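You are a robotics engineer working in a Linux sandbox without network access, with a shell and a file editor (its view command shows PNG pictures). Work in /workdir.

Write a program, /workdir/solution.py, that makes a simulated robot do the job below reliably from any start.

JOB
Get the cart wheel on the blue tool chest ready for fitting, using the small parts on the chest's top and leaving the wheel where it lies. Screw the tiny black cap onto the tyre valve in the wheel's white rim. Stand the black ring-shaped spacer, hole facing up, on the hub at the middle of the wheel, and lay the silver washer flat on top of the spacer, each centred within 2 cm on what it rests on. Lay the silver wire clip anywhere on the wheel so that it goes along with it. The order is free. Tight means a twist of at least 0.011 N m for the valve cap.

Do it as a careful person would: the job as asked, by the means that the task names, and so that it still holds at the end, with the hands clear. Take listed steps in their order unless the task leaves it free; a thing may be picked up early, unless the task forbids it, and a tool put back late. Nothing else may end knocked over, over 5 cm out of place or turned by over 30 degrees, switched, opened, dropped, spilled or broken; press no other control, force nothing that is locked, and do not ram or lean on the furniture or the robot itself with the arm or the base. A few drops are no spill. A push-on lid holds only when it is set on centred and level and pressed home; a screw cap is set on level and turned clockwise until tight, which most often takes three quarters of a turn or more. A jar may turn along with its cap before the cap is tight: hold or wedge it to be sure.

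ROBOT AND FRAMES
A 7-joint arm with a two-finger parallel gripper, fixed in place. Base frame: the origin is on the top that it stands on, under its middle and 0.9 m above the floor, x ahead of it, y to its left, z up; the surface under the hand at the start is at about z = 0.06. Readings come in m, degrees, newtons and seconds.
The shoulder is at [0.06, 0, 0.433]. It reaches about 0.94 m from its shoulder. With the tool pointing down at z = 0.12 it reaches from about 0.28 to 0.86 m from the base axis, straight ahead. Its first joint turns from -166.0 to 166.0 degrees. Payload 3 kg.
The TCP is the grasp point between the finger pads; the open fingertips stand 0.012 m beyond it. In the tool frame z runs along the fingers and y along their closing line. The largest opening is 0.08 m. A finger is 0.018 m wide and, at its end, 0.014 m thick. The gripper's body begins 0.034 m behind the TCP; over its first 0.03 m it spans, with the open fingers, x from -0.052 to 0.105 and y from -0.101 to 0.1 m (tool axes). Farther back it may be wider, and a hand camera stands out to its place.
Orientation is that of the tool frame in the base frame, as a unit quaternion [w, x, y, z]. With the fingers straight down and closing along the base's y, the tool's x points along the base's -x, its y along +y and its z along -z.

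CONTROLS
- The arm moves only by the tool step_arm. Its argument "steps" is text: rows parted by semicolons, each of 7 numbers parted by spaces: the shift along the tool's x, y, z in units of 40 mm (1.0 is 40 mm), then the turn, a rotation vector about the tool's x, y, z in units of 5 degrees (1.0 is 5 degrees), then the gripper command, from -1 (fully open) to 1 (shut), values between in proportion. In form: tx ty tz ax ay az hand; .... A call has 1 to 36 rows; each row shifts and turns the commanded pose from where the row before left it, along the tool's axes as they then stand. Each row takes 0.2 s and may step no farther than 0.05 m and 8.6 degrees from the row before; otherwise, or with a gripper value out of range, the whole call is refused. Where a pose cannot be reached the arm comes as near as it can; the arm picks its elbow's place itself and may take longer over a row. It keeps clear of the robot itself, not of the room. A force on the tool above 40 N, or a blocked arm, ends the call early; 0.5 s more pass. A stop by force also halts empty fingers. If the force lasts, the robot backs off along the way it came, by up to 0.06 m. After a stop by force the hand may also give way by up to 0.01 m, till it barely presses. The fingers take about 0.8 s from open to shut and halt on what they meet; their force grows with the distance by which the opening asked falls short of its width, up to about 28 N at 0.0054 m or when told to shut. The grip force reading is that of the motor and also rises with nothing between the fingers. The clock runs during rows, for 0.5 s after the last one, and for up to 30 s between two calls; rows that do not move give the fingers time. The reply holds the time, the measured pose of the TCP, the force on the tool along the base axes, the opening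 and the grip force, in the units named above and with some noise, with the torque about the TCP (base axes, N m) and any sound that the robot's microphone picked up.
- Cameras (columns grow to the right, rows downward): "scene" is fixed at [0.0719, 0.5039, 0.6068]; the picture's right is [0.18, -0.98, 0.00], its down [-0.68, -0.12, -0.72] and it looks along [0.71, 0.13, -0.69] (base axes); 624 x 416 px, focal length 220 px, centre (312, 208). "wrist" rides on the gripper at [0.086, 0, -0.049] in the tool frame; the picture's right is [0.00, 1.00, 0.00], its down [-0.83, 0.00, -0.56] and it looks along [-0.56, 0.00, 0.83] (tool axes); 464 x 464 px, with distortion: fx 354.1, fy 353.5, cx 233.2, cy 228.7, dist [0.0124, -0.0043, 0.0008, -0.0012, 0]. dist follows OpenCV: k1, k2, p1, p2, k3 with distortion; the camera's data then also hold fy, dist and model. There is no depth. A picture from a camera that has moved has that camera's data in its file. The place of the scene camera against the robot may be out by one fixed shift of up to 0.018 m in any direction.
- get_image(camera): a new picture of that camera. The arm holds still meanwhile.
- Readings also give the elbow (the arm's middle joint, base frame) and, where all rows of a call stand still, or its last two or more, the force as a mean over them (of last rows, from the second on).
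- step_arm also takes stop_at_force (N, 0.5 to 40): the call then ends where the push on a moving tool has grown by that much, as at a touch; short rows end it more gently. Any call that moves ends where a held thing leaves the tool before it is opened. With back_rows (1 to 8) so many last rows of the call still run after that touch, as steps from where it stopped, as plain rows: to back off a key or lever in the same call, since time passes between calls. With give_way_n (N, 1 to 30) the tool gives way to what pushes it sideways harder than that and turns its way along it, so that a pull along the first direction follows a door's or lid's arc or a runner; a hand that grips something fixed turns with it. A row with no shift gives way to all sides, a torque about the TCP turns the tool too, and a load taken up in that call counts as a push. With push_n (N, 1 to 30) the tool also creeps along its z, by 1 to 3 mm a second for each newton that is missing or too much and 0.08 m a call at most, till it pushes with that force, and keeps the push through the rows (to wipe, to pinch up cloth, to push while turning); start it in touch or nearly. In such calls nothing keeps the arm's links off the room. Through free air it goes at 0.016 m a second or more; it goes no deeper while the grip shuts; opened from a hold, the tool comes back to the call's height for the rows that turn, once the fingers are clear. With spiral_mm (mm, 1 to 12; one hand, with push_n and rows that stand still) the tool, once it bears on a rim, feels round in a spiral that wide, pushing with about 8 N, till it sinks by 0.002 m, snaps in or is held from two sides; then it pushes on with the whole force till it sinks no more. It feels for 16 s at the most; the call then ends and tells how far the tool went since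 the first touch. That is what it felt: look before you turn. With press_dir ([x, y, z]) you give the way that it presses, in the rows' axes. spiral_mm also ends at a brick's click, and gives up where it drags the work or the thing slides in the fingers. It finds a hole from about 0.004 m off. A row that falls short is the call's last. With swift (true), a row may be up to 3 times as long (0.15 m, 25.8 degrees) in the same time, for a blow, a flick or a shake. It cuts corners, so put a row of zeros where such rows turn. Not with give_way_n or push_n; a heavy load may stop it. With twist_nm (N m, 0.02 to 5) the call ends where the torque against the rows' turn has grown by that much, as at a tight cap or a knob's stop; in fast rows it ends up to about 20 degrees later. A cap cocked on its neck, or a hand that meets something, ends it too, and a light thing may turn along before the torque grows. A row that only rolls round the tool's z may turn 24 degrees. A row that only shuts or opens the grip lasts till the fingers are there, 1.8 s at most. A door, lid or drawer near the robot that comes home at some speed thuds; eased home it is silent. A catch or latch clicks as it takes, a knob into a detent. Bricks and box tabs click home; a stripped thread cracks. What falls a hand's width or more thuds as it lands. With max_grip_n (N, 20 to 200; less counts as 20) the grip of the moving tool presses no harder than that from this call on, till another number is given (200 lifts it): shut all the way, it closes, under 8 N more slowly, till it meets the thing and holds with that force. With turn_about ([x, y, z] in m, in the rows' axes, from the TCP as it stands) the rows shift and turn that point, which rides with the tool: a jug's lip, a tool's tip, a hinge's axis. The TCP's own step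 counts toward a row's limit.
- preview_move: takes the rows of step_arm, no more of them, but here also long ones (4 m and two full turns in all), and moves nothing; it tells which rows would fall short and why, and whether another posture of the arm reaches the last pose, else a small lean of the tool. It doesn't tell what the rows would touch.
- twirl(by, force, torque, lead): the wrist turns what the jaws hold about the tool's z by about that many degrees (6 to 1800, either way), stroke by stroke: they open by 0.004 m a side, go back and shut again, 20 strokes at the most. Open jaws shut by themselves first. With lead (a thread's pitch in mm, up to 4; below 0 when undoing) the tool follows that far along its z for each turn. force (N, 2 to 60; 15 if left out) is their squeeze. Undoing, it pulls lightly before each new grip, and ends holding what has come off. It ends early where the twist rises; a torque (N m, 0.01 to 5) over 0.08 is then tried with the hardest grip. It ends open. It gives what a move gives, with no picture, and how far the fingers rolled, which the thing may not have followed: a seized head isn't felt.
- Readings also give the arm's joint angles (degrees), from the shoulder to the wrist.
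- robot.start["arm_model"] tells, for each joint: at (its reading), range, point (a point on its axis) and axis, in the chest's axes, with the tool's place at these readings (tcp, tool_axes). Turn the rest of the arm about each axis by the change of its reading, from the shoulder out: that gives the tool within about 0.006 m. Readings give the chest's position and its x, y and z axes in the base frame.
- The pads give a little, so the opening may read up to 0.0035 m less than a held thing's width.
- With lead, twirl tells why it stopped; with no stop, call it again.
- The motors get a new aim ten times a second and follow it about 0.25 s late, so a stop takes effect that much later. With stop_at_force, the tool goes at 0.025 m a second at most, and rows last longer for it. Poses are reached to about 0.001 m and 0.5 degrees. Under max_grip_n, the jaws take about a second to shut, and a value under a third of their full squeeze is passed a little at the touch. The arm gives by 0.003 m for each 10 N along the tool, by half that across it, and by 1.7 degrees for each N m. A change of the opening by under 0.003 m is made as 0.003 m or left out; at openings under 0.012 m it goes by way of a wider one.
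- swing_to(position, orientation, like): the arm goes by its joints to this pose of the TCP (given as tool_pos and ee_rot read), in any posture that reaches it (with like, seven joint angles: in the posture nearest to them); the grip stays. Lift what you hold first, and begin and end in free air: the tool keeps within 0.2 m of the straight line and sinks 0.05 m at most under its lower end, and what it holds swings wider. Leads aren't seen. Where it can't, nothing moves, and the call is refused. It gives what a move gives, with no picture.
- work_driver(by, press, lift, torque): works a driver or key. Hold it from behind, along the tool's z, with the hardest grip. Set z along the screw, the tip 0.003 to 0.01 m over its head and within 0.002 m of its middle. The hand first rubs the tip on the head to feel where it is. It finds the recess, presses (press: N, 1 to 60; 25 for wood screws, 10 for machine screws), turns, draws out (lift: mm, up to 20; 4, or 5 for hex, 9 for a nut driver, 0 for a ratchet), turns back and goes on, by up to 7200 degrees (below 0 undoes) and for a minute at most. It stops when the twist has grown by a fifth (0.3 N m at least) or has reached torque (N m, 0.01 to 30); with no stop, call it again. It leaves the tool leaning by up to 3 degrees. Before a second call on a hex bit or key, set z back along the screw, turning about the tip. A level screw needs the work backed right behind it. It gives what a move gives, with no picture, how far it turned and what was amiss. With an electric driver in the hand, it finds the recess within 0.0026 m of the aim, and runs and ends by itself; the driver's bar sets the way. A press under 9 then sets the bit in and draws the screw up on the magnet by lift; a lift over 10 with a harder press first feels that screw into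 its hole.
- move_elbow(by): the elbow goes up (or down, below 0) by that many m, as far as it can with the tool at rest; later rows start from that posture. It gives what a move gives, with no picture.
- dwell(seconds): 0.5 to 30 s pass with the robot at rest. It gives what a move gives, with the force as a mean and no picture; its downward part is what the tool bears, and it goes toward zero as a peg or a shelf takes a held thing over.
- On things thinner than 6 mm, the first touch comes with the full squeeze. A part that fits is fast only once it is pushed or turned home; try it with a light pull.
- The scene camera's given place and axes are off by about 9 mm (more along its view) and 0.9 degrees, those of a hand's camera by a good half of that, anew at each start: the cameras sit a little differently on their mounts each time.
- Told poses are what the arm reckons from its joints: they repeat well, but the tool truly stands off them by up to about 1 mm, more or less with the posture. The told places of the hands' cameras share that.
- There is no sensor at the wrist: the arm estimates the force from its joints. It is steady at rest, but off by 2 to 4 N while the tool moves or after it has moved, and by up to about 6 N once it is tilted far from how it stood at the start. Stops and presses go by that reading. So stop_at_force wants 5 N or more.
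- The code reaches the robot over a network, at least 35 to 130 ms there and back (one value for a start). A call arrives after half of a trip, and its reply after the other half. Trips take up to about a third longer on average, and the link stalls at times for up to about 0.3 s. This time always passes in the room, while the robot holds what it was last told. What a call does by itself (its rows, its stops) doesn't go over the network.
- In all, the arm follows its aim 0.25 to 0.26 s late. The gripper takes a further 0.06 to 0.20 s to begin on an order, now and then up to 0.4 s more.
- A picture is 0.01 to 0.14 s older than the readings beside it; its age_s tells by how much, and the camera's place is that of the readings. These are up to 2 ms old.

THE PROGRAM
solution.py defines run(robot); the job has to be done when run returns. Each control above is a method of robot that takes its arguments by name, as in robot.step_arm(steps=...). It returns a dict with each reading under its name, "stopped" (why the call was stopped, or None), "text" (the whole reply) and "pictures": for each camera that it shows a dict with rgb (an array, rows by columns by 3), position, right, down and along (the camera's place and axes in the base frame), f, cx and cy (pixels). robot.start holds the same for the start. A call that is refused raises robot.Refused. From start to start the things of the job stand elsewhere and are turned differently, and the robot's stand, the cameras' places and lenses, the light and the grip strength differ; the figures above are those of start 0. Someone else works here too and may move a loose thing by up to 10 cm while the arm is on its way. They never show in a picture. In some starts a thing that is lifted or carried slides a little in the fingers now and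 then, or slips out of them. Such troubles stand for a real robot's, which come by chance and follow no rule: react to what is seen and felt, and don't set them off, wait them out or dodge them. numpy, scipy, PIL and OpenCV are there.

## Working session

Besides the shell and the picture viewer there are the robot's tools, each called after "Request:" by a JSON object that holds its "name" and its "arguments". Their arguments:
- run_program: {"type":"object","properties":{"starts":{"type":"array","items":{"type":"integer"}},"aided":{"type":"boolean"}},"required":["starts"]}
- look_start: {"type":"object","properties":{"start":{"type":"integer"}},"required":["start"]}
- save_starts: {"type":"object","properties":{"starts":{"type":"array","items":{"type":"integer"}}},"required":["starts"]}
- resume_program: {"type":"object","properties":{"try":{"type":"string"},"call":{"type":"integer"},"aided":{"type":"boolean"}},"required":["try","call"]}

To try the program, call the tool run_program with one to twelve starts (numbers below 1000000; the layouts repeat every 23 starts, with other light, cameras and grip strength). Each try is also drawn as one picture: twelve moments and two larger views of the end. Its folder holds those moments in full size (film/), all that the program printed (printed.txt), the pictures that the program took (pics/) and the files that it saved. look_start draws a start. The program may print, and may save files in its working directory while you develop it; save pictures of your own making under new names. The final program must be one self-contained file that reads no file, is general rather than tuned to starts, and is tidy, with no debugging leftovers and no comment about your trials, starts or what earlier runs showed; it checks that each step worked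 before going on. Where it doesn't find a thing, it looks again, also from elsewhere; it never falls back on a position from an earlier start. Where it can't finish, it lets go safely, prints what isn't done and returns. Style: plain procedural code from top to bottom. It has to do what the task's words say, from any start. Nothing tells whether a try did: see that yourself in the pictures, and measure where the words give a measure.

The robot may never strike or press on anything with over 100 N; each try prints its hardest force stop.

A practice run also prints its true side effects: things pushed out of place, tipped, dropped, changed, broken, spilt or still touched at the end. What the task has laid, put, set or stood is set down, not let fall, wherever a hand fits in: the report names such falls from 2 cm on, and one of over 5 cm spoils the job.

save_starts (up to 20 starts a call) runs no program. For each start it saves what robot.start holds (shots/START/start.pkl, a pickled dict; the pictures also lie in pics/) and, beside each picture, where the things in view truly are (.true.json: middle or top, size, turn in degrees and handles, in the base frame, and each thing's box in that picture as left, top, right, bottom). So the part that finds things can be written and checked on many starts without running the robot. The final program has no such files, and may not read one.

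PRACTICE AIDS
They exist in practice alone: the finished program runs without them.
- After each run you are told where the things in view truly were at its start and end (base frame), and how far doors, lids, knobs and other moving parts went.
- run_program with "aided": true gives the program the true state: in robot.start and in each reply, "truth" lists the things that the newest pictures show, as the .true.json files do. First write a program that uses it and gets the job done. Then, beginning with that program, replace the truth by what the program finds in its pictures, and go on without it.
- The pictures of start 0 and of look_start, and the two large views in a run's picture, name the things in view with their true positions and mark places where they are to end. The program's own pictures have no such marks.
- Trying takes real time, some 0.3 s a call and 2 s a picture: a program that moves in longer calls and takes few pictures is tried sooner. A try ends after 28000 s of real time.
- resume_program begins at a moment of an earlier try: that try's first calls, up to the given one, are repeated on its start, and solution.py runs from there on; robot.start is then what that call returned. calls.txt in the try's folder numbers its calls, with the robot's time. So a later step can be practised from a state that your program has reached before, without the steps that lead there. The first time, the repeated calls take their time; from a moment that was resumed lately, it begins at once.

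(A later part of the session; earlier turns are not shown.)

Request:
{"name": "run_program", "arguments": {"starts": [117,118,119,122,125,126,129,135], "aided": true}}

```text
start 117: the program ran to its end; ended at 941 s after 380 calls; force stops 1, the hardest at 49 N; side effects: spacer tipped; picture: runs/031_start117/film.png
truly, at the start (base frame, m): cart wheel middle [0.438, 0.354, 0.103], turned 135.0 degrees; wheel spacer middle [0.523, 0.711, 0.071], turned 43.0 degrees; axle washer middle [0.677, 0.591, 0.061], turned 53.0 degrees; axle clip middle [0.671, 0.441, 0.061], turned 135.0 degrees
truly, at the end (base frame, m): cart wheel middle [0.438, 0.353, 0.103], turned 135.0 degrees; wheel spacer middle [0.437, 0.354, 0.154], turned 109.0 degrees; axle washer middle [0.439, 0.356, 0.166], turned 21.0 degrees; axle clip middle [0.555, 0.391, 0.146], turned 44.0 degrees; valve cap middle [0.401, 0.39, 0.132], turned -169.0 degrees; top tool chest drawer middle [0.432, 0.488, -0.03], slid to 0.0 (shut 0.0, open 0.375)
truly, parts that move: top tool chest drawer slides from 0 (shut) to 375 (open) mm: 0 at the start, 0 to 0 on the way, 0 at the end

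start 118: the program ran to its end; ended at 1345 s after 634 calls; force stops 0; side effects: none; picture: runs/031_start118/film.png
truly, at the start (base frame, m): cart wheel middle [0.422, 0.308, 0.103], turned 108.0 degrees; wheel spacer middle [0.62, 0.558, 0.071], turned 144.0 degrees; axle washer middle [0.69, 0.41, 0.061], turned 146.0 degrees; axle clip middle [0.671, 0.441, 0.061], turned 135.0 degrees
truly, at the end (base frame, m): cart wheel middle [0.422, 0.307, 0.103], turned 108.0 degrees; wheel spacer middle [0.421, 0.307, 0.154], turned 145.0 degrees; axle washer middle [0.422, 0.308, 0.166], turned 147.0 degrees; axle clip middle [0.509, 0.398, 0.153], turned -44.0 degrees; valve cap middle [0.406, 0.357, 0.132], turned -131.0 degrees; top tool chest drawer middle [0.432, 0.488, -0.03], slid to 0.0 (shut 0.0, open 0.375)
truly, parts that move: top tool chest drawer slides from 0 (shut) to 375 (open) mm: 0 at the start, 0 to 0 on the way, 0 at the end; second tool chest drawer slides from 0 (shut) to 375 (open) mm: 0 at the start, 0 to 0 on the way, 0 at the end; third tool chest drawer slides from 0 (shut) to 375 (open) mm: 0 at the start, 0 to 0 on the way, 0 at the end

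start 119: the program ran to its end; ended at 532 s after 210 calls; force stops 0; side effects: none; picture: runs/031_start119/film.png
truly, at the start (base frame, m): cart wheel middle [0.455, 0.207, 0.103], turned 70.0 degrees; wheel spacer middle [0.765, 0.256, 0.071], turned -48.0 degrees; axle washer middle [0.799, 0.146, 0.061], turned -7.0 degrees; axle clip middle [0.736, 0.037, 0.061], turned 90.0 degrees
truly, at the end (base frame, m): cart wheel middle [0.455, 0.207, 0.103], turned 70.0 degrees; wheel spacer middle [0.454, 0.207, 0.154], turned -50.0 degrees; axle washer middle [0.45, 0.208, 0.166], turned -29.0 degrees; axle clip middle [0.571, 0.186, 0.146], turned 171.0 degrees; valve cap middle [0.473, 0.256, 0.132], turned 85.0 degrees; top tool chest drawer middle [0.6, 0.24, -0.03], slid to 0.0 (shut 0.0, open 0.375); second tool chest drawer middle [0.6, 0.24, -0.126], slid to 0.0 (shut 0.0, open 0.375)
truly, parts that move: top tool chest drawer slides from 0 (shut) to 375 (open) mm: 0 at the start, 0 to 0 on the way, 0 at the end; second tool chest drawer slides from 0 (shut) to 375 (open) mm: 0 at the start, 0 to 0 on the way, 0 at the end; third tool chest drawer slides from 0 (shut) to 375 (open) mm: 0 at the start, 0 to 0 on the way, 0 at the end; fourth tool chest drawer slides from 0 (shut) to 375 (open) mm: 0 at the start, 0 to 0 on the way, 0 at the end

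start 122: the program ran to its end; ended at 1680 s after 773 calls; force stops 0; side effects: axle clip was dropped, not set down; axle clip was let fall 7 cm into its place; picture: runs/031_start122/film.png
truly, at the start (base frame, m): cart wheel middle [0.513, 0.288, 0.103], turned 47.0 degrees; wheel spacer middle [0.537, 0.55, 0.071], turned -46.0 degrees; axle washer middle [0.671, 0.576, 0.061], turned 37.0 degrees; axle clip middle [0.707, 0.405, 0.061], turned 135.0 degrees
truly, at the end (base frame, m): cart wheel middle [0.513, 0.289, 0.103], turned 47.0 degrees; wheel spacer middle [0.513, 0.289, 0.154], turned -73.0 degrees; axle washer middle [0.513, 0.289, 0.166], turned 19.0 degrees; valve cap middle [0.548, 0.327, 0.132], turned 17.0 degrees; top tool chest drawer middle [0.467, 0.452, -0.03], slid to 0.0 (shut 0.0, open 0.375); second tool chest drawer middle [0.467, 0.452, -0.126], slid to 0.0 (shut 0.0, open 0.375)
truly, parts that move: top tool chest drawer slides from 0 (shut) to 375 (open) mm: 0 at the start, 0 to 0 on the way, 0 at the end; second tool chest drawer slides from 0 (shut) to 375 (open) mm: 0 at the start, 0 to 0 on the way, 0 at the end; third tool chest drawer slides from 0 (shut) to 375 (open) mm: 0 at the start, 0 to 0 on the way, 0 at the end; fourth tool chest drawer slides from 0 (shut) to 375 (open) mm: 0 at the start, 0 to 0 on the way, 0 at the end
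Not done: the clip is not in its place (it was not found).

start 125: the program ran to its end; ended at 898 s after 372 calls; force stops 0; side effects: none; picture: runs/031_start125/film.png
truly, at the start (base frame, m): cart wheel middle [0.519, -0.082, 0.103], turned -2.0 degrees; wheel spacer middle [0.839, 0.033, 0.071], turned 166.0 degrees; axle washer middle [0.808, -0.081, 0.061], turned -24.0 degrees
truly, at the end (base frame, m): cart wheel middle [0.519, -0.082, 0.103], turned -2.0 degrees; wheel spacer middle [0.519, -0.083, 0.154], turned 165.0 degrees; axle washer middle [0.52, -0.083, 0.166], turned -30.0 degrees; axle clip middle [0.615, -0.153, 0.146], turned 146.0 degrees; valve cap middle [0.571, -0.083, 0.132], turned -70.0 degrees; top tool chest drawer middle [0.6, -0.01, -0.03], slid to 0.0 (shut 0.0, open 0.375); second tool chest drawer middle [0.6, -0.01, -0.126], slid to 0.0 (shut 0.0, open 0.375)
truly, parts that move: top tool chest drawer slides from 0 (shut) to 375 (open) mm: 0 at the start, 0 to 0 on the way, 0 at the end; second tool chest drawer slides from 0 (shut) to 375 (open) mm: 0 at the start, 0 to 0 on the way, 0 at the end; third tool chest drawer slides from 0 (shut) to 375 (open) mm: 0 at the start, 0 to 0 on the way, 0 at the end; fourth tool chest drawer slides from 0 (shut) to 375 (open) mm: 0 at the start, 0 to 0 on the way, 0 at the end

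start 126: the program ran to its end; ended at 781 s after 342 calls; force stops 0; side effects: valve cap tipped; picture: runs/031_start126/film.png
truly, at the start (base frame, m): cart wheel middle [0.402, 0.286, 0.103], turned 63.0 degrees; wheel spacer middle [0.627, 0.549, 0.071], turned 159.0 degrees; axle washer middle [0.666, 0.512, 0.061], turned 42.0 degrees; axle clip middle [0.707, 0.405, 0.061], turned 135.0 degrees
truly, at the end (base frame, m): cart wheel middle [0.402, 0.286, 0.103], turned 63.0 degrees; wheel spacer middle [0.402, 0.286, 0.154], turned 157.0 degrees; axle washer middle [0.403, 0.286, 0.166], turned -124.0 degrees; axle clip middle [0.524, 0.326, 0.146], turned 69.0 degrees; top tool chest drawer middle [0.467, 0.452, -0.03], slid to 0.0 (shut 0.0, open 0.375); second tool chest drawer middle [0.467, 0.452, -0.126], slid to 0.0 (shut 0.0, open 0.375)
truly, parts that move: top tool chest drawer slides from 0 (shut) to 375 (open) mm: 0 at the start, 0 to 0 on the way, 0 at the end; second tool chest drawer slides from 0 (shut) to 375 (open) mm: 0 at the start, 0 to 0 on the way, 0 at the end; third tool chest drawer slides from 0 (shut) to 375 (open) mm: 0 at the start, 0 to 0 on the way, 0 at the end; fourth tool chest drawer slides from 0 (shut) to 375 (open) mm: 0 at the start, 0 to 0 on the way, 0 at the end
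Not done: the cap is not in its place (there is no room to grip it).

start 129: the program ran to its end; ended at 962 s after 427 calls; force stops 0; side effects: valve cap tipped; picture: runs/031_start129/film.png
truly, at the start (base frame, m): cart wheel middle [0.279, -0.398, 0.103], turned 18.0 degrees; wheel spacer middle [0.616, -0.527, 0.071], turned -14.0 degrees; axle washer middle [0.472, -0.574, 0.061], turned 43.0 degrees; axle clip middle [0.44, -0.672, 0.061], turned 45.0 degrees
truly, at the end (base frame, m): cart wheel middle [0.279, -0.398, 0.103], turned 18.0 degrees; wheel spacer middle [0.28, -0.398, 0.154], turned -25.0 degrees; axle washer middle [0.279, -0.397, 0.166], turned 3.0 degrees; axle clip middle [0.357, -0.493, 0.146], turned -48.0 degrees
truly, parts that move: top tool chest drawer slides from 0 (shut) to 375 (open) mm: 0 at the start, 0 to 0 on the way, 0 at the end
Not done: the cap is not in its place (there is no room to grip it).

start 135: the program ran to its end; ended at 721 s after 299 calls; force stops 0; side effects: none; picture: runs/031_start135/film.png
truly, at the start (base frame, m): cart wheel middle [0.24, -0.425, 0.103], turned -126.0 degrees; wheel spacer middle [0.513, -0.597, 0.071], turned 157.0 degrees; axle washer middle [0.421, -0.565, 0.061], turned 125.0 degrees; axle clip middle [0.37, -0.671, 0.061], turned 45.0 degrees; valve cap middle [0.53, -0.474, 0.066], turned 45.0 degrees; top tool chest drawer middle [0.417, -0.432, -0.03], slid to 0.0 (shut 0.0, open 0.375)
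truly, at the end (base frame, m): cart wheel middle [0.24, -0.425, 0.103], turned -126.0 degrees; wheel spacer middle [0.24, -0.425, 0.154], turned 156.0 degrees; axle washer middle [0.24, -0.425, 0.166], turned -74.0 degrees; axle clip middle [0.277, -0.542, 0.146], turned -70.0 degrees; valve cap middle [0.209, -0.467, 0.132], turned -49.0 degrees; top tool chest drawer middle [0.417, -0.432, -0.03], slid to 0.0 (shut 0.0, open 0.375)
truly, parts that move: top tool chest drawer slides from 0 (shut) to 375 (open) mm: 0 at the start, 0 to 0 on the way, 0 at the end
```

```bash
cd /workdir; for k in 126 129 122; do echo "=== $k"; grep 'FAILED\|examined\|shift\|slide\|INJECT\|Trace' runs/031_start$k/dbg.txt | sed 's/| pos.*stop/stop/' | cut -c1-170 | awk '!seen[substr($0,1,22)]++' | head -32; grep SEEN runs/031_start$k/dbg.txt | grep -o '\(cap\|clip\)\[[^]]*\]/[0-9]*/[-0-9]*' | awk '!seen[$0]++' | tr '\n' ' '; echo; done
```

```text
=== 126
INJECT at row 4 of 10
  69.0 FAILED cap it is not in the fingers stop None
examined [519. 416.   0.] [('cap', 0.42), ('spacer', 0.17), ('washer', 0.16), ('clip', 0.29)] cap lying [513.8 413.4   5.3] 33
 116.8 FAILED cap there is no room to grip it stop None
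examined [517. 416.   0.] [('cap', 0.44), ('spacer', 0.14), ('washer', 0.16), ('clip', 0.3)] cap lying [514.  413.4   5.3] 33
 201.3 FAILED cap there is no room to grip it stop None
examined [517. 415.   0.] [('cap', 0.42), ('spacer', 0.18), ('washer', 0.15), ('clip', 0.29)] cap lying [514.  413.4   5.3] 33
 285.6 FAILED cap there is no room to grip it stop None
INJECT at row 5 of 13
 412.8 FAILED washer it is not in the fingers stop None
examined [565. 422.   0.] [('cap', 0.26), ('washer', 0.87), ('clip', 0.23)] washer upright [561.8 420.2   1.6] -7.0
examined [368. 255.  47.] [('washer', 0.63)] washer upright [372.3 264.5  48.6] -7.0
shift washer [  0.3662   0.2594   0.1201 220.2677   0.    ] 0 [0.008  0.     0.0115] 0.03 -> [  0.5307   0.4735   0.0731 220.2677   0.    ]
examined [537. 479.   0.] [('cap', 0.25), ('washer', 0.87), ('clip', 0.19)] washer upright [537.  478.7   1.6] -7.0
INJECT at row 11 of 18
 655.5 FAILED clip it is not in the fingers stop None
examined [600. 349.   0.] [('cap', 0.26), ('clip', 0.75)] clip upright [583.3 354.4   1.9] 335
examined [513. 328.  86.] [('clip', 0.65)] clip upright [519.9 325.8  86.9] 340
clip[707 405   1]/90/135 cap[514 413   5]/90/124 clip[587 355   1]/90/64 clip[524 326  86]/90/69 
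=== 129
INJECT at row 5 of 11
  71.0 FAILED cap it is not in the fingers stop None
examined [ 451. -333.    0.] [('spacer', 0.07), ('cap', 0.09), ('clip', 0.1), ('washer', 0.07)] cap upright [ 447.1 -339.4    6.6] -7.0
examined [ 421. -324.    0.] [('spacer', 0.09), ('cap', 0.11), ('clip', 0.13), ('washer', 0.08)] cap lying [ 423.6 -317.6    5.3] 122
examined [ 281. -402.   82.] [('cap', 0.24)] cap lying [ 279.2 -397.3   87.3] 162
examined [ 433. -471.    0.] [('spacer', 0.13), ('cap', 0.62), ('clip', 0.18), ('washer', 0.17)] cap inverted [ 430.6 -471.6    6.6] -7.0
 190.0 FAILED cap there is no room to grip it stop None
examined [ 430. -471.    0.] [('spacer', 0.13), ('cap', 0.65), ('clip', 0.19), ('washer', 0.17)] cap inverted [ 431.1 -471.4    6.6] -7.0
 268.9 FAILED cap there is no room to grip it stop None
examined [ 429. -471.    0.] [('spacer', 0.11), ('cap', 0.63), ('clip', 0.19), ('washer', 0.18)] cap inverted [ 431.3 -471.1    6.6] -7.0
 347.7 FAILED cap there is no room to grip it stop None
INJECT at row 5 of 14
 425.2 FAILED spacer it is not in the fingers stop None
examined [ 480. -469.    0.] [('spacer', 0.71), ('cap', 0.17), ('clip', 0.12), ('washer', 0.14)] spacer upright [ 484.8 -479.1   11.6] -7.0
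INJECT at row 2 of 10
 542.9 FAILED washer it is not in the fingers stop None
examined [ 436. -558.    0.] [('washer', 0.89), ('cap', 0.26), ('clip', 0.2)] washer upright [ 437.3 -556.9    1.6] -7.0
INJECT at row 10 of 17
 656.3 FAILED clip it is not in the fingers stop None
examined [ 372. -580.    0.] [('cap', 0.27), ('clip', 0.73)] clip upright [ 381.1 -568.9    1.9] 228
 722.1 FAILED clip it is not in the fingers stop None
examined [ 388. -576.    0.] [('cap', 0.27), ('clip', 0.75)] clip upright [ 396.3 -561.1    1.9] 235
 786.8 FAILED clip it is not in the fingers stop None
examined [ 406. -568.    0.] [('cap', 0.24), ('clip', 0.72)] clip upright [ 407.6 -552.9    1.9] 253
 850.6 FAILED clip it is not in the fingers stop None
examined [ 439. -579.    0.] [('cap', 0.27), ('clip', 0.75)] clip upright [ 427.6 -568.1    1.9] 312
examined [ 358. -489.   86.] [('clip', 0.63)] clip upright [ 357.9 -489.4   86.9] 223
clip[ 440 -672    1]/90/45 cap[ 601 -474    6]/0/45 cap[ 432 -472    6]/180/68 clip[ 380 -572    1]/90/-43 clip[ 396 -565    1]/90/-36 clip[ 409 -557    1]/90/-18 clip[ 431 -569    1]/90/41 clip[ 357 -493   86]/90/-48 
=== 122
INJECT at row 4 of 10
  66.4 FAILED cap it is not in the fingers stop None
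examined [505. 149.  82.] [('cap', -0.01)] cap lying [500.4 135.7  87. ] 170
examined [553. 155.  82.] [('cap', -0.02)] cap lying [561.9 141.7  87. ] 7
examined [488. 475.   0.] [('clip', 0.16), ('washer', 0.19), ('spacer', 0.62), ('cap', 0.21)] spacer upright [497.9 475.8  11.2] -7.0
examined [516. 469.   0.] [('clip', 0.1), ('washer', 0.09), ('spacer', 0.1), ('cap', 0.36)] cap inverted [513.9 470.6   6.2] -7.0
shift spacer [  0.4977   0.4779   0.0853  97.3756 -26.    ] 0 [-0.0043  0.      0.0136] 0.024 -> [  0.4572   0.5229   0.0853  97.3756 -26.    ]
shift cap [  0.5143   0.4766   0.081   86.0323 -30.    ] 0 [-0.0021  0.      0.0158] 0.0095 -> [  0.5357   0.5267   0.081  106.0323 -30.    ]
 265.4 FAILED cap another part had to be moved first stop None
examined [537. 519.   0.] [('clip', 0.06), ('washer', 0.07), ('spacer', 0.06), ('cap', 0.55)] cap inverted [538.2 519.6   6.2] -7.0
shift cap [  0.5349   0.5238   0.0762 -52.6235  28.    ] -70 [0.     0.     0.0113] 0.0095 -> [  0.531    0.5849   0.0734 147.3765 -42.    ]
examined [530. 583.   0.] [('clip', 0.08), ('washer', 0.06), ('spacer', 0.08), ('cap', 0.27)] cap lying [532.4 580.1   5. ] 148
examined [487. 426.  82.] [('cap', -0.02)] cap lying [491.6 432.4  90. ] -3
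examined [460. 158.  81.] [('cap', 0.0)] cap lying [454.1 145.7  90. ] 62
examined [537. 571.   0.] [('clip', 0.09), ('washer', 0.07), ('spacer', 0.08), ('cap', 0.3)] cap lying [532.7 580.3   5. ] 150
examined [837. 453.   0.] [('clip', 0.06), ('washer', 0.07), ('spacer', 0.07), ('cap', 0.08)] cap lying [844.4 449.3   5. ] 45
shift cap [  0.5364   0.5782   0.0756 150.      30.    ] -78 [0.0016 0.     0.0113] 0.0095 -> [  0.5481   0.5825   0.0726 170.     -48.    ]
examined [560. 583.   0.] [('clip', 0.07), ('washer', 0.05), ('spacer', 0.06), ('cap', 0.35)] cap upright [556.7 581.1   6.2] -7.0
examined [459. 519.   0.] [('clip', 0.09), ('spacer', 0.59), ('washer', 0.12)] spacer upright [457.9 521.8  11.2] -7.0
INJECT at row 0 of 9
 833.2 FAILED spacer it is not in the fingers stop None
examined [456. 519.   0.] [('clip', 0.08), ('spacer', 0.53), ('washer', 0.12)] spacer upright [456.4 520.3  11.2] -7.0
slide [  0.6658   0.5721   0.0773 223.3605 -24.    ] 0.05
examined [648. 556.   0.] [('clip', 0.2), ('washer', 0.84)] washer upright [647.7 556.1   1.2] -7.0
INJECT at row 3 of 11
 987.6 FAILED washer it is not in the fingers stop None
examined [626. 496.   0.] [('clip', 0.19), ('washer', 0.88)] washer upright [624.4 498.3   1.2] -7.0
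1053.6 FAILED washer a move was stopped in row 4: the held thing left the tool stop row 4: the held thing left the tool
examined [626. 498.   0.] [('clip', 0.19), ('washer', 0.84)] washer upright [625.2 498.3   1.2] -7.0
INJECT at row 7 of 16
1169.0 FAILED clip it is not in the fingers stop None
examined [522. 151.  83.] [('clip', 0.06)] clip upright [531.4 124.2  83.5] 45
clip[707 405   1]/90/135 cap[514 471   6]/180/-70 cap[538 519   6]/180/-74 cap[533 580   5]/90/60 cap[557 581   6]/0/18 cap[548 327  72]/0/17 clip[601 423   8]/90/7 
```

```bash
cd /workdir && grep -B6 -A4 'passed its limit' runs/031_start117/dbg.txt | grep -v 'LOOK\|wheel check' | cut -c1-200 | head -14; echo; awk '/clip/{f=1} f' runs/031_start118/dbg.txt | grep 'FAILED\|examined\|shift\|slide\|INJECT\|gripped\| touch -\?0' | awk '/INJECT/{n++} n>=3' | cut -c1-150 | awk '!/examined/ || /\(.clip., 0.[3-9]/' | tail -22;  grep SEEN runs/031_start118/dbg.txt | grep -o 'clip\[[^]]*\]/[0-9]*/[-0-9]*' | awk '!seen[$0]++' | tr '\n' ' '
```

```text
SEEN 87 examine t=798 spacer[437 354  94]/180/109 washer[439 356 106]/0/21 clip[623 421   1]/90/86
examined [636. 420.   0.] [('clip', 0.71)] clip upright [619.7 419.4   2.2] -3
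feel 0.0 -0.0003 4.2
feel 0.0015 -0.0003 7.9
feel 0.003 -0.0003 10.2
  822.2 step_arm STOP row 1: the force on the tool passed its limit at 49 N (the readings ar {}
 822.2 gripped | pos [0.6251 0.4196 0.0787] ang [177.  28.] w 0.0000 F [ 1.5 -1.6  3.9] stop row 1: the force on the tool passed its limit at 49 N (the readings ar
 822.2 FAILED clip it is not in the fingers | pos [0.6251 0.4196 0.0787] ang [177.  28.] w 0.0000 F [ 1.5 -1.6  3.9] stop row 1: the force on the tool passed its limit at 49 N (the readings ar
SEEN 89 review t=832 spacer[437 354  94]/180/109 washer[439 356 106]/0/21 clip[620 416   1]/90/82 cap[401 390  72]/0/-169

INJECT at row 11 of 17
 896.2 FAILED clip it is not in the fingers | pos [0.5284 0.3634 0.1657] ang [118.   0.] w 0.0227 F [-0.1  0.1 -0.6] stop None
examined [551. 476.   0.] [('clip', 0.31)] clip upright [555.9 468.    1.4] 295
 965.8 gripped | pos [0.5546 0.4675 0.0746] ang [205.  22.] w 0.0464 F [-1.1 -0.9  1.8] stop None
 967.6 FAILED clip the wheel has moved | pos [0.4978 0.398  0.1673] ang [230.  22.] w 0.0464 F [-1.1 -0.7 -1.2] stop None
 971.9 touch -0.0005 | pos [0.5804 0.4752 0.0745] ang [205.  22.] w 0.0464 F [-1.6 -0.5  0.1] stop row 9: touch
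examined [589. 483.   0.] [('clip', 0.32)] clip upright [582.4 474.5   1.4] 112
1139.1 gripped | pos [0.5822 0.4743 0.0719] ang [202.   0.] w 0.0466 F [-0.4  1.3  2.3] stop None
1143.3 touch -0.0005 | pos [0.5058 0.3946 0.1571] ang [226.  -0.] w 0.0466 F [0.  1.4 0.8] stop row 5: touch
1158.8 FAILED clip it is not seen where it was laid | pos [0.5049 0.3956 0.2381] ang [-48.  -5.] w 0.0796 F [ 0.7  1.  -1. ] stop None
clip[671 441   1]/90/135 clip[558 474   8]/90/-68 clip[586 478   8]/90/-68 clip[509 398  93]/90/-44 
```

```bash
cd /workdir && wc -l dev/p*.py && cat dev/build.sh && cat dev/p1_core.py
```

```text
  354 dev/p1_core.py
  172 dev/p2_wheel.py
   81 dev/p3_new.py
  275 dev/p3_parts.py
  279 dev/p4_plan.py
  293 dev/p5_job.py
 1454 total
#!/bin/sh
# build.sh dbg|final
cd /workdir
if [ "$1" = final ]; then cat dev/p1_core.py dev/p2_wheel.py dev/p3_parts.py dev/p4_plan.py dev/p5_job.py | grep -v '# DEBUG' > solution.py
else cat dev/p1_core.py dev/p2_wheel.py dev/p3_parts.py dev/p4_plan.py dev/p5_job.py dev/dbg.py $2 > solution.py; fi
python -m py_compile solution.py && rm -rf __pycache__ && wc -l solution.py
"""Get the cart wheel ready for fitting: valve cap, spacer, washer and wire clip.

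Lengths are in metres and angles in degrees, in the base frame. A pose of the hand is
[x, y, z, yaw, tilt]: yaw is the heading that the hand camera looks toward, and tilt leans the
fingers toward that heading. The dict `s` holds all that is known during a run. A part is a dict
with its kind, the point on the ground under its middle (pos), the way it rests (stance) and the
heading of its length (angle).
"""
import contextlib
import functools
import itertools

import cv2
import numpy as np
from scipy.ndimage import gaussian_filter1d, maximum_filter1d
from scipy.optimize import least_squares
from scipy.spatial.transform import Rotation

# The robot.
SHOULDER = np.array([0.06, 0.0, 0.433])
ARM_LENGTH = 0.7194                     # shoulder to wrist centre, stretched
WRIST_BACK, WRIST_ASIDE = 0.207, 0.088  # wrist centre, from the TCP
FOREARM_R = 0.074
TURNS = (-110, 205)                     # yaws that the last joint allows, from the arm's heading
LEAN_OUT = ((0.3, 0.8), (7, 54))        # distances, and how far the fingers can lean outward there
TIP, PAD = 0.0125, 0.009                # fingertips beyond the TCP; half a finger's width
FINGER = ((TIP, 0.0, 0.014), (-0.010, 0.0, 0.016), (-0.016, 0.003, 0.022),   # z, inner y, outer y
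          (-0.022, 0.006, 0.028), (-0.028, 0.009, 0.034), (-0.034, 0.012, 0.040))
CAMERA_AT = np.array([0.086, 0.0, -0.049])
CAMERA_ALONG = np.array([-0.562, 0.0, 0.827])

# The chest and the wheel; heights are above the chest's top.
NOMINAL_TOP = 0.06
MAT_HALF, LIP_W, LIP_H = np.array([0.332, 0.221]), 0.008, 0.010
CLEAR_H = 0.15                          # with the TCP this high the hand clears everything
HOVER = 0.10                            # height of the last look before a grasp
TYRE_R, TYRE_H, CREST_R = 0.166, 0.085, 0.12
RIM_R, RIM_H = 0.0823, 0.0732
HUB_R, HUB_H, BORE_R = 0.0163, 0.082, 0.0087
VALVE_OFFSET, VALVE_H, VALVE_R = 0.052, 0.0725, 0.006
WHEEL_SHAPE = 0.001 * np.array([        # radius and height, from the hub over the dish to the tread
    (16.3, 82), (16.4, 47), (75, 47), (78, 72), (90, 76.8), (100, 81.7), (110, 85), (135, 85),
    (141, 81.5), (151, 74), (159, 68), (166, 55), (166.1, 0)]).T

# The small parts.
RADIUS = {'cap': 0.00475, 'spacer': 0.012, 'washer': 0.015, 'clip': 0.0065}   # clip: half its waist
HEIGHT = {'cap': 0.012, 'spacer': 0.022, 'washer': 0.002, 'clip': 0.0026}
FLAT = ('washer', 'clip')               # these are silver; the others are black
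HOLE_R = 0.0084                         # of the spacer and of the washer
CLIP_WIRE = 0.001 * np.array([          # from the middle of its waist
    (-21.3, -5.3), (17.0, -5.1), (23.4, -3.1), (26.2, 2.4), (23.3, 7.9), (16.7, 7.9), (9.4, -0.2),
    (7.5, -0.2), (5.0, 2.8), (-1.8, 5.3), (-12.0, 4.4), (-19.8, 9.2)])

# Tilts to try for a grasp, and the room to ask for: play at each finger, margin round the hand, and what that costs.
TILTS = (*range(-48, -30, 6), *range(-30, 33, 2))
ROOMS = ((0.006, 0.007, 0), (0.005, 0.004, 10), (0.003, 0.002, 25), (0.0025, 0.0, 60))
# The hand's tilts at the grip and at the release that tip a part over; the last two only lay a standing one down.
SWINGS = ((-48, 28), (30, -48), (-42, 28), (28, -42), (-36, 28), (28, -36), (-26, 26), (26, -26))
# The camera's turn and tilt for looking the chest over, and the places to look at in the chest's axes.
SURVEYS = (((180, -25), [(0.12, -0.1), (0.24, -0.1), (0.24, 0.1), (0.12, 0.1)]),
           ((90, -5), [(x, y) for y in (-0.12, 0.12) for x in (0.24, 0.08, -0.08, -0.24)]),
           ((0, -5), [(x, y) for y in (0.12, -0.12) for x in (-0.24, -0.08, 0.08, 0.24)]),
           ((-90, -5), [(x, y) for y in (-0.12, 0.12) for x in (0.24, 0.08, -0.08, -0.24)]))

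UP = np.array([0.0, 0.0, 1.0])
RISE = np.array([0.0, 0.0, 1.0, 0.0, 0.0])


class Failed(Exception):
    """A step could not be carried out."""


class Lost(Failed):
    """A part is out of sight or out of reach, so that trying again is of little use."""


# ---------------------------------------------------------------- moving

def heading(angle):
    return np.array([np.cos(np.radians(angle)), np.sin(np.radians(angle)), 0.0])


def bearing(vector):
    return np.degrees(np.arctan2(vector[1], vector[0]))


def azimuth(point):
    return bearing(point[:2] - SHOULDER[:2])


def gap(a, b):
    """Level distance between points."""
    return np.linalg.norm(a[..., :2] - b[..., :2], axis=-1)


def at_height(point, z):
    """A point or a pose, moved to this height."""
    return np.r_[point[:2], z, point[3:]]


def attitude(yaw, tilt):
    """The tool's axes, as columns."""
    (cy, ct), (sy, st) = np.cos(np.radians([yaw, tilt])), np.sin(np.radians([yaw, tilt]))
    return np.array([[-cy * ct, -sy, cy * st], [-sy * ct, cy, sy * st], [-st, 0.0, -ct]])


def on_hand(pose, points):
    """Where points that are given in the tool's axes lie at this pose."""
    return pose[:3] + points @ attitude(*pose[3:]).T


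def pose_for(tool_point, point, yaw, tilt):
    """The pose that brings a point of the tool to a point in the room."""
    return np.r_[point - attitude(yaw, tilt) @ tool_point, yaw, tilt]


def tool_frame(s):
    w, x, y, z = s['reading']['ee_rot']
    return np.array(s['reading']['tool_pos']), Rotation.from_quat([x, y, z, w]).as_matrix()


def hand_pose(s):
    """The present pose, its yaw unwrapped the way that the last joint is wound."""
    pos, axes = tool_frame(s)
    wound = azimuth(pos) - s['reading']['joint angles'][6]
    yaw = wound + (bearing(axes[:, 1]) - 90.0 - wound + 180.0) % 360.0 - 180.0
    return np.r_[pos, yaw, np.degrees(np.arctan2(axes[:, 2] @ heading(yaw), -axes[2, 2]))]


def command(s, name, **arguments):
    s['reading'] = getattr(s['robot'], name)(**arguments)
    return s['reading']


def send_rows(s, rows, **options):
    hand = np.clip(1.0 - s['opening'] / 0.04, -1.0, 1.0)
    steps = '; '.join(' '.join('%.5f' % v for v in [*row, hand]) for row in rows)
    return command(s, 'step_arm', steps=steps, **options)


def move(s, *poses, step=0.04, **options):
    """Go through these poses in straight lines. Returns why the move was stopped, or None."""
    pos, axes = s['aim'] or tool_frame(s)
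    last, rows = np.r_[pos, hand_pose(s)[3:]], []
    for pose in poses:
        count = np.ceil(max(np.linalg.norm((pose - last)[:3]) / step, np.linalg.norm((pose - last)[3:]) / 7.5, 1))
        for last in np.linspace(last, pose, int(count) + 1)[1:]:
            after = attitude(*last[3:])
            turn = Rotation.from_matrix(axes.T @ after).as_rotvec(degrees=True)
            rows.append([*(axes.T @ (last[:3] - pos) / 0.04), *(turn / 5.0)])
            pos, axes = last[:3], after
    for first in range(0, len(rows), 36):
        reading = send_rows(s, rows[first:first + 36], **options)
        stopped = reading['stopped'] or next((key for key in reading if key.startswith('out of reach')), None)
        if stopped:
            s['aim'] = None
            return stopped
    # The rows add up on the commanded pose, which is tracked and kept near the measured one.
    reached, reached_axes = tool_frame(s)
    lag = Rotation.from_matrix(axes.T @ reached_axes).as_rotvec()
    s['aim'] = (pos + 0.3 * (reached - pos), axes @ Rotation.from_rotvec(0.3 * lag).as_matrix())
    return None


def go(s, *poses, **options):
    """A move that has to arrive."""
    stopped = move(s, *poses, **options)
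    if stopped:
        raise Failed('a move was ' + stopped.split(';')[0])


def set_opening(s, opening, **options):
    s['opening'] = opening
    send_rows(s, [[0.0] * 6], **options)


def wrist_centre(pose):
    along = attitude(*pose[3:])[:, 2]
    back = pose[:3] - WRIST_BACK * along - SHOULDER
    aside = back - (back @ along) * along
    return SHOULDER + back - WRIST_ASIDE * aside / np.linalg.norm(aside)


def reach_left(pose):
    """How much farther the arm could stretch with the hand in this pose."""
    return ARM_LENGTH - np.linalg.norm(wrist_centre(pose) - SHOULDER)


def within_reach(pose, spare):
    """The pose, drawn toward the robot till the arm has this much reach to spare."""
    for _ in range(60):
        if reach_left(pose) < spare:
            pose = pose - 0.005 * np.r_[heading(azimuth(pose)), 0.0, 0.0]
    return pose


def straighten(s):
    """Swing the arm into its plain posture, the elbow in the upright plane through shoulder and hand."""
    here = hand_pose(s)
    move(s, at_height(here, max(here[2], s['top'] + CLEAR_H + 0.06)))
    if hand_pose(s)[2] < s['top'] + CLEAR_H:
        raise Failed('the hand is stuck')
    away = azimuth(here)
    turn = np.clip(here[3] - away, -90, 180)
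    x, y, z, w = Rotation.from_matrix(attitude(away + turn, 0.0)).as_quat()
    command(s, 'swing_to', position=list(at_height(SHOULDER + 0.55 * heading(away), s['top'] + 0.24)),
            orientation=[w, x, y, z], like=[away, 14, 0, 117, 0, 49, -turn])
    s['aim'] = None


def travel(s, pose):
    """Go to a pose through free air: up, across and down, turning well within reach."""
    if gap(hand_pose(s), pose) < 0.015 and np.linalg.norm((pose - hand_pose(s))[3:]) < 6:
        return go(s, pose)
    if abs(s['reading']['joint angles'][2]) > 35:
        straighten(s)
    start, end = (at_height(p, max(p[2], s['top'] + CLEAR_H)) for p in (hand_pose(s), pose))
    count = int(np.linalg.norm((end - start)[3:]) / 21) + 2
    return go(s, start, *(within_reach(p, 0.01) for p in np.linspace(start, end, count)[1:-1]), end, pose)


# ---------------------------------------------------------------- cameras

def make_view(picture, mount=np.zeros(6)):
    """A picture freed of lens distortion; 'tone' is its log brightness, NaN where nothing is seen."""
    lens = np.array([[picture['f'], 0.0, picture['cx']],
                     [0.0, picture.get('fy', picture['f']), picture['cy']], [0.0, 0.0, 1.0]])
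    maps = cv2.initUndistortRectifyMap(lens, np.array(picture.get('dist', np.zeros(5)), float), None, lens,
                                       picture['rgb'].shape[1::-1], cv2.CV_32FC1)
    rgb = cv2.remap(picture['rgb'], *maps, cv2.INTER_CUBIC, borderMode=cv2.BORDER_REPLICATE).astype(np.float32)
    view = {'rgb': rgb, 'tone': np.log(cv2.GaussianBlur(rgb.mean(axis=2), (0, 0), 0.7) + 10), 'lens': lens,
            'told_origin': np.array(picture['position'], float),
            'told_axes': np.column_stack([picture[k] for k in ('right', 'down', 'along')])}
    return remount(view, mount)


def remount(view, mount):
    """The view with the camera's mounting error (a shift and a turn) applied."""
    return dict(view, origin=view['told_origin'] + view['told_axes'] @ mount[:3],
                axes=view['told_axes'] @ Rotation.from_rotvec(mount[3:]).as_matrix())


def blank(view, points):
    """The view without the convex solid that these points span."""
    ahead = points[(points - view['origin']) @ view['axes'][:, 2] > 0.015]
    if len(ahead) < 3:
        return view
    outline = cv2.convexHull(project(view, ahead).round().astype(np.int32))
    return dict(view, tone=cv2.fillConvexPoly(view['tone'].copy(), outline, np.nan))


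def look(s):
    """A view from the hand camera, without the fingers."""
    view = make_view(s['robot'].get_image(camera='wrist')['pictures']['wrist'], s['mount'])
    half = s['reading']['gripper_width'] / 2
    for side in (-1, 1):
        for ends in zip(FINGER, FINGER[1:]):
            corners = [(x, side * (half + y), z + 0.0015) for z, inner, outer in ends
                       for y in (inner - 0.001, outer + 0.002) for x in (-0.012, 0.012)]
            view = blank(view, on_hand(hand_pose(s), np.array(corners)))
    return view


def look_at(s, point, turn, tilt, distance):
    """A view of a point; `turn` is the yaw counted from the heading of the arm."""
    pose = pose_for(CAMERA_AT + distance * CAMERA_ALONG, point, azimuth(point) + turn, tilt)
    travel(s, within_reach(pose, 0.015))
    return look(s)


def project(view, points):
    rays = (points - view['origin']).astype(np.float32) @ (view['axes'] @ view['lens'].T).astype(np.float32)
    return rays[..., :2] / np.maximum(rays[..., 2:], 1e-4)


def on_level(view, pixels, z):
    """Where the rays through these pixels meet the level plane at height z."""
    rays = np.column_stack([pixels, np.ones(len(pixels))]) @ (view['axes'] @ np.linalg.inv(view['lens'])).T
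    return view['origin'] + rays * ((z - view['origin'][2]) / rays[:, 2])[:, None]


def sample(image, pixels):
    """The image's values at these pixels, NaN outside it."""
    table = np.clip(pixels, -9, 9999).astype(np.float32).reshape(-1, pixels.shape[-2], 2)
    return cv2.remap(image, table, None, cv2.INTER_LINEAR, borderValue=np.nan).reshape(pixels.shape[:-1])


def tone_at(view, points):
    return sample(view['tone'], project(view, points))


def level_grid(centre, half, cell):
    ticks = cell * np.arange(-round(half / cell), round(half / cell) + 1)
    x, y = np.meshgrid(centre[0] + ticks, centre[1] + ticks)
    return np.stack([x, y, np.full_like(x, centre[2])], axis=-1)


def arc(radius, z, angles):
    angles = np.radians(angles)
    return np.column_stack([radius * np.cos(angles), radius * np.sin(angles), z + 0 * angles])


def ring(centre, radius, count):
    return centre + arc(radius, 0.0, np.arange(count) * 360 / count)


def circle_edge(view, centre, radius, sign, span, count):
    """Pixels of the edge found within `span` pixels of a level circle's image.

    sign is 1 where the picture gets brighter outward and -1 where it gets darker.
    """
    guess = project(view, ring(centre, radius, count))
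    normal = (np.roll(guess, -1, axis=0) - np.roll(guess, 1, axis=0))[:, ::-1] * [1, -1]
    normal /= np.linalg.norm(normal, axis=1, keepdims=True) + 1e-9
    normal *= np.sign(np.sum((guess - guess.mean(axis=0)) * normal))
    offsets = np.arange(-span - 2, span + 2.1, 0.25)
    profile = np.exp(sample(view['tone'], guess[:, None] + offsets[:, None] * normal[:, None]))
    slope = np.nan_to_num(4 * sign * gaussian_filter1d(profile, 2, axis=1, order=1, mode='nearest')[:, 8:-8])
    best = np.clip(slope.argmax(axis=1), 1, slope.shape[1] - 2)
    before, peak, after = (slope[np.arange(count), best + k] for k in (-1, 0, 1))
    fine = 0.125 * (after - before) / np.maximum(2 * peak - before - after, 1e-6)
    found = guess + (offsets[8:-8][best] + np.clip(fine, -0.25, 0.25))[:, None] * normal
    return found[(peak >= np.maximum(before, after)) & (before * after > 0) & (peak > max(1.5, np.median(peak) / 4))]


def fit_circle(view, centre, radius, sign, spans, count=96):
    """Fit a level circle to an edge; returns its centre and the share of its edge that fits."""
    for span in spans:
        edge = circle_edge(view, centre, radius, sign, span, count)
        if len(edge) < count / 4:
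            return centre, 0.0
        points = on_level(view, edge, centre[2])[:, :2]
        fit = least_squares(lambda c: np.linalg.norm(points - c[:2], axis=1) - c[2], [*centre[:2], radius],
                            loss='cauchy', f_scale=0.0002 * span, x_scale=0.001)
        centre, radius = at_height(fit.x, centre[2]), fit.x[2]
    return centre, np.sum(np.abs(fit.fun) < 0.001) / count


def contrasts(view, pattern, places, softness):
    """How well each pair of a pattern holds at these places, from -1 to 1.

    A pattern is two arrays of points: those of the first should look lighter than their partners.
    """
    light, dark = (tone_at(view, places + points) for points in pattern)
    return np.nan_to_num(np.tanh((light - dark) / softness))


def best_shift(view, pattern, centre, half, cell, softness=0.25):
    """Slide a pattern over a level square; returns the best place and its score."""
    places = level_grid(centre, half, cell).reshape(-1, 1, 3)
    score = contrasts(view, pattern, places, softness).mean(axis=1)
    weight = np.clip(score - score.max() + 0.04 * abs(score.max()) + 1e-6, 0.0, None)
    weight *= np.linalg.norm(places[:, 0] - places[score.argmax(), 0], axis=1) < 3.1 * cell
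    return at_height(weight @ places[:, 0] / weight.sum(), centre[2]), float(score.max())
```

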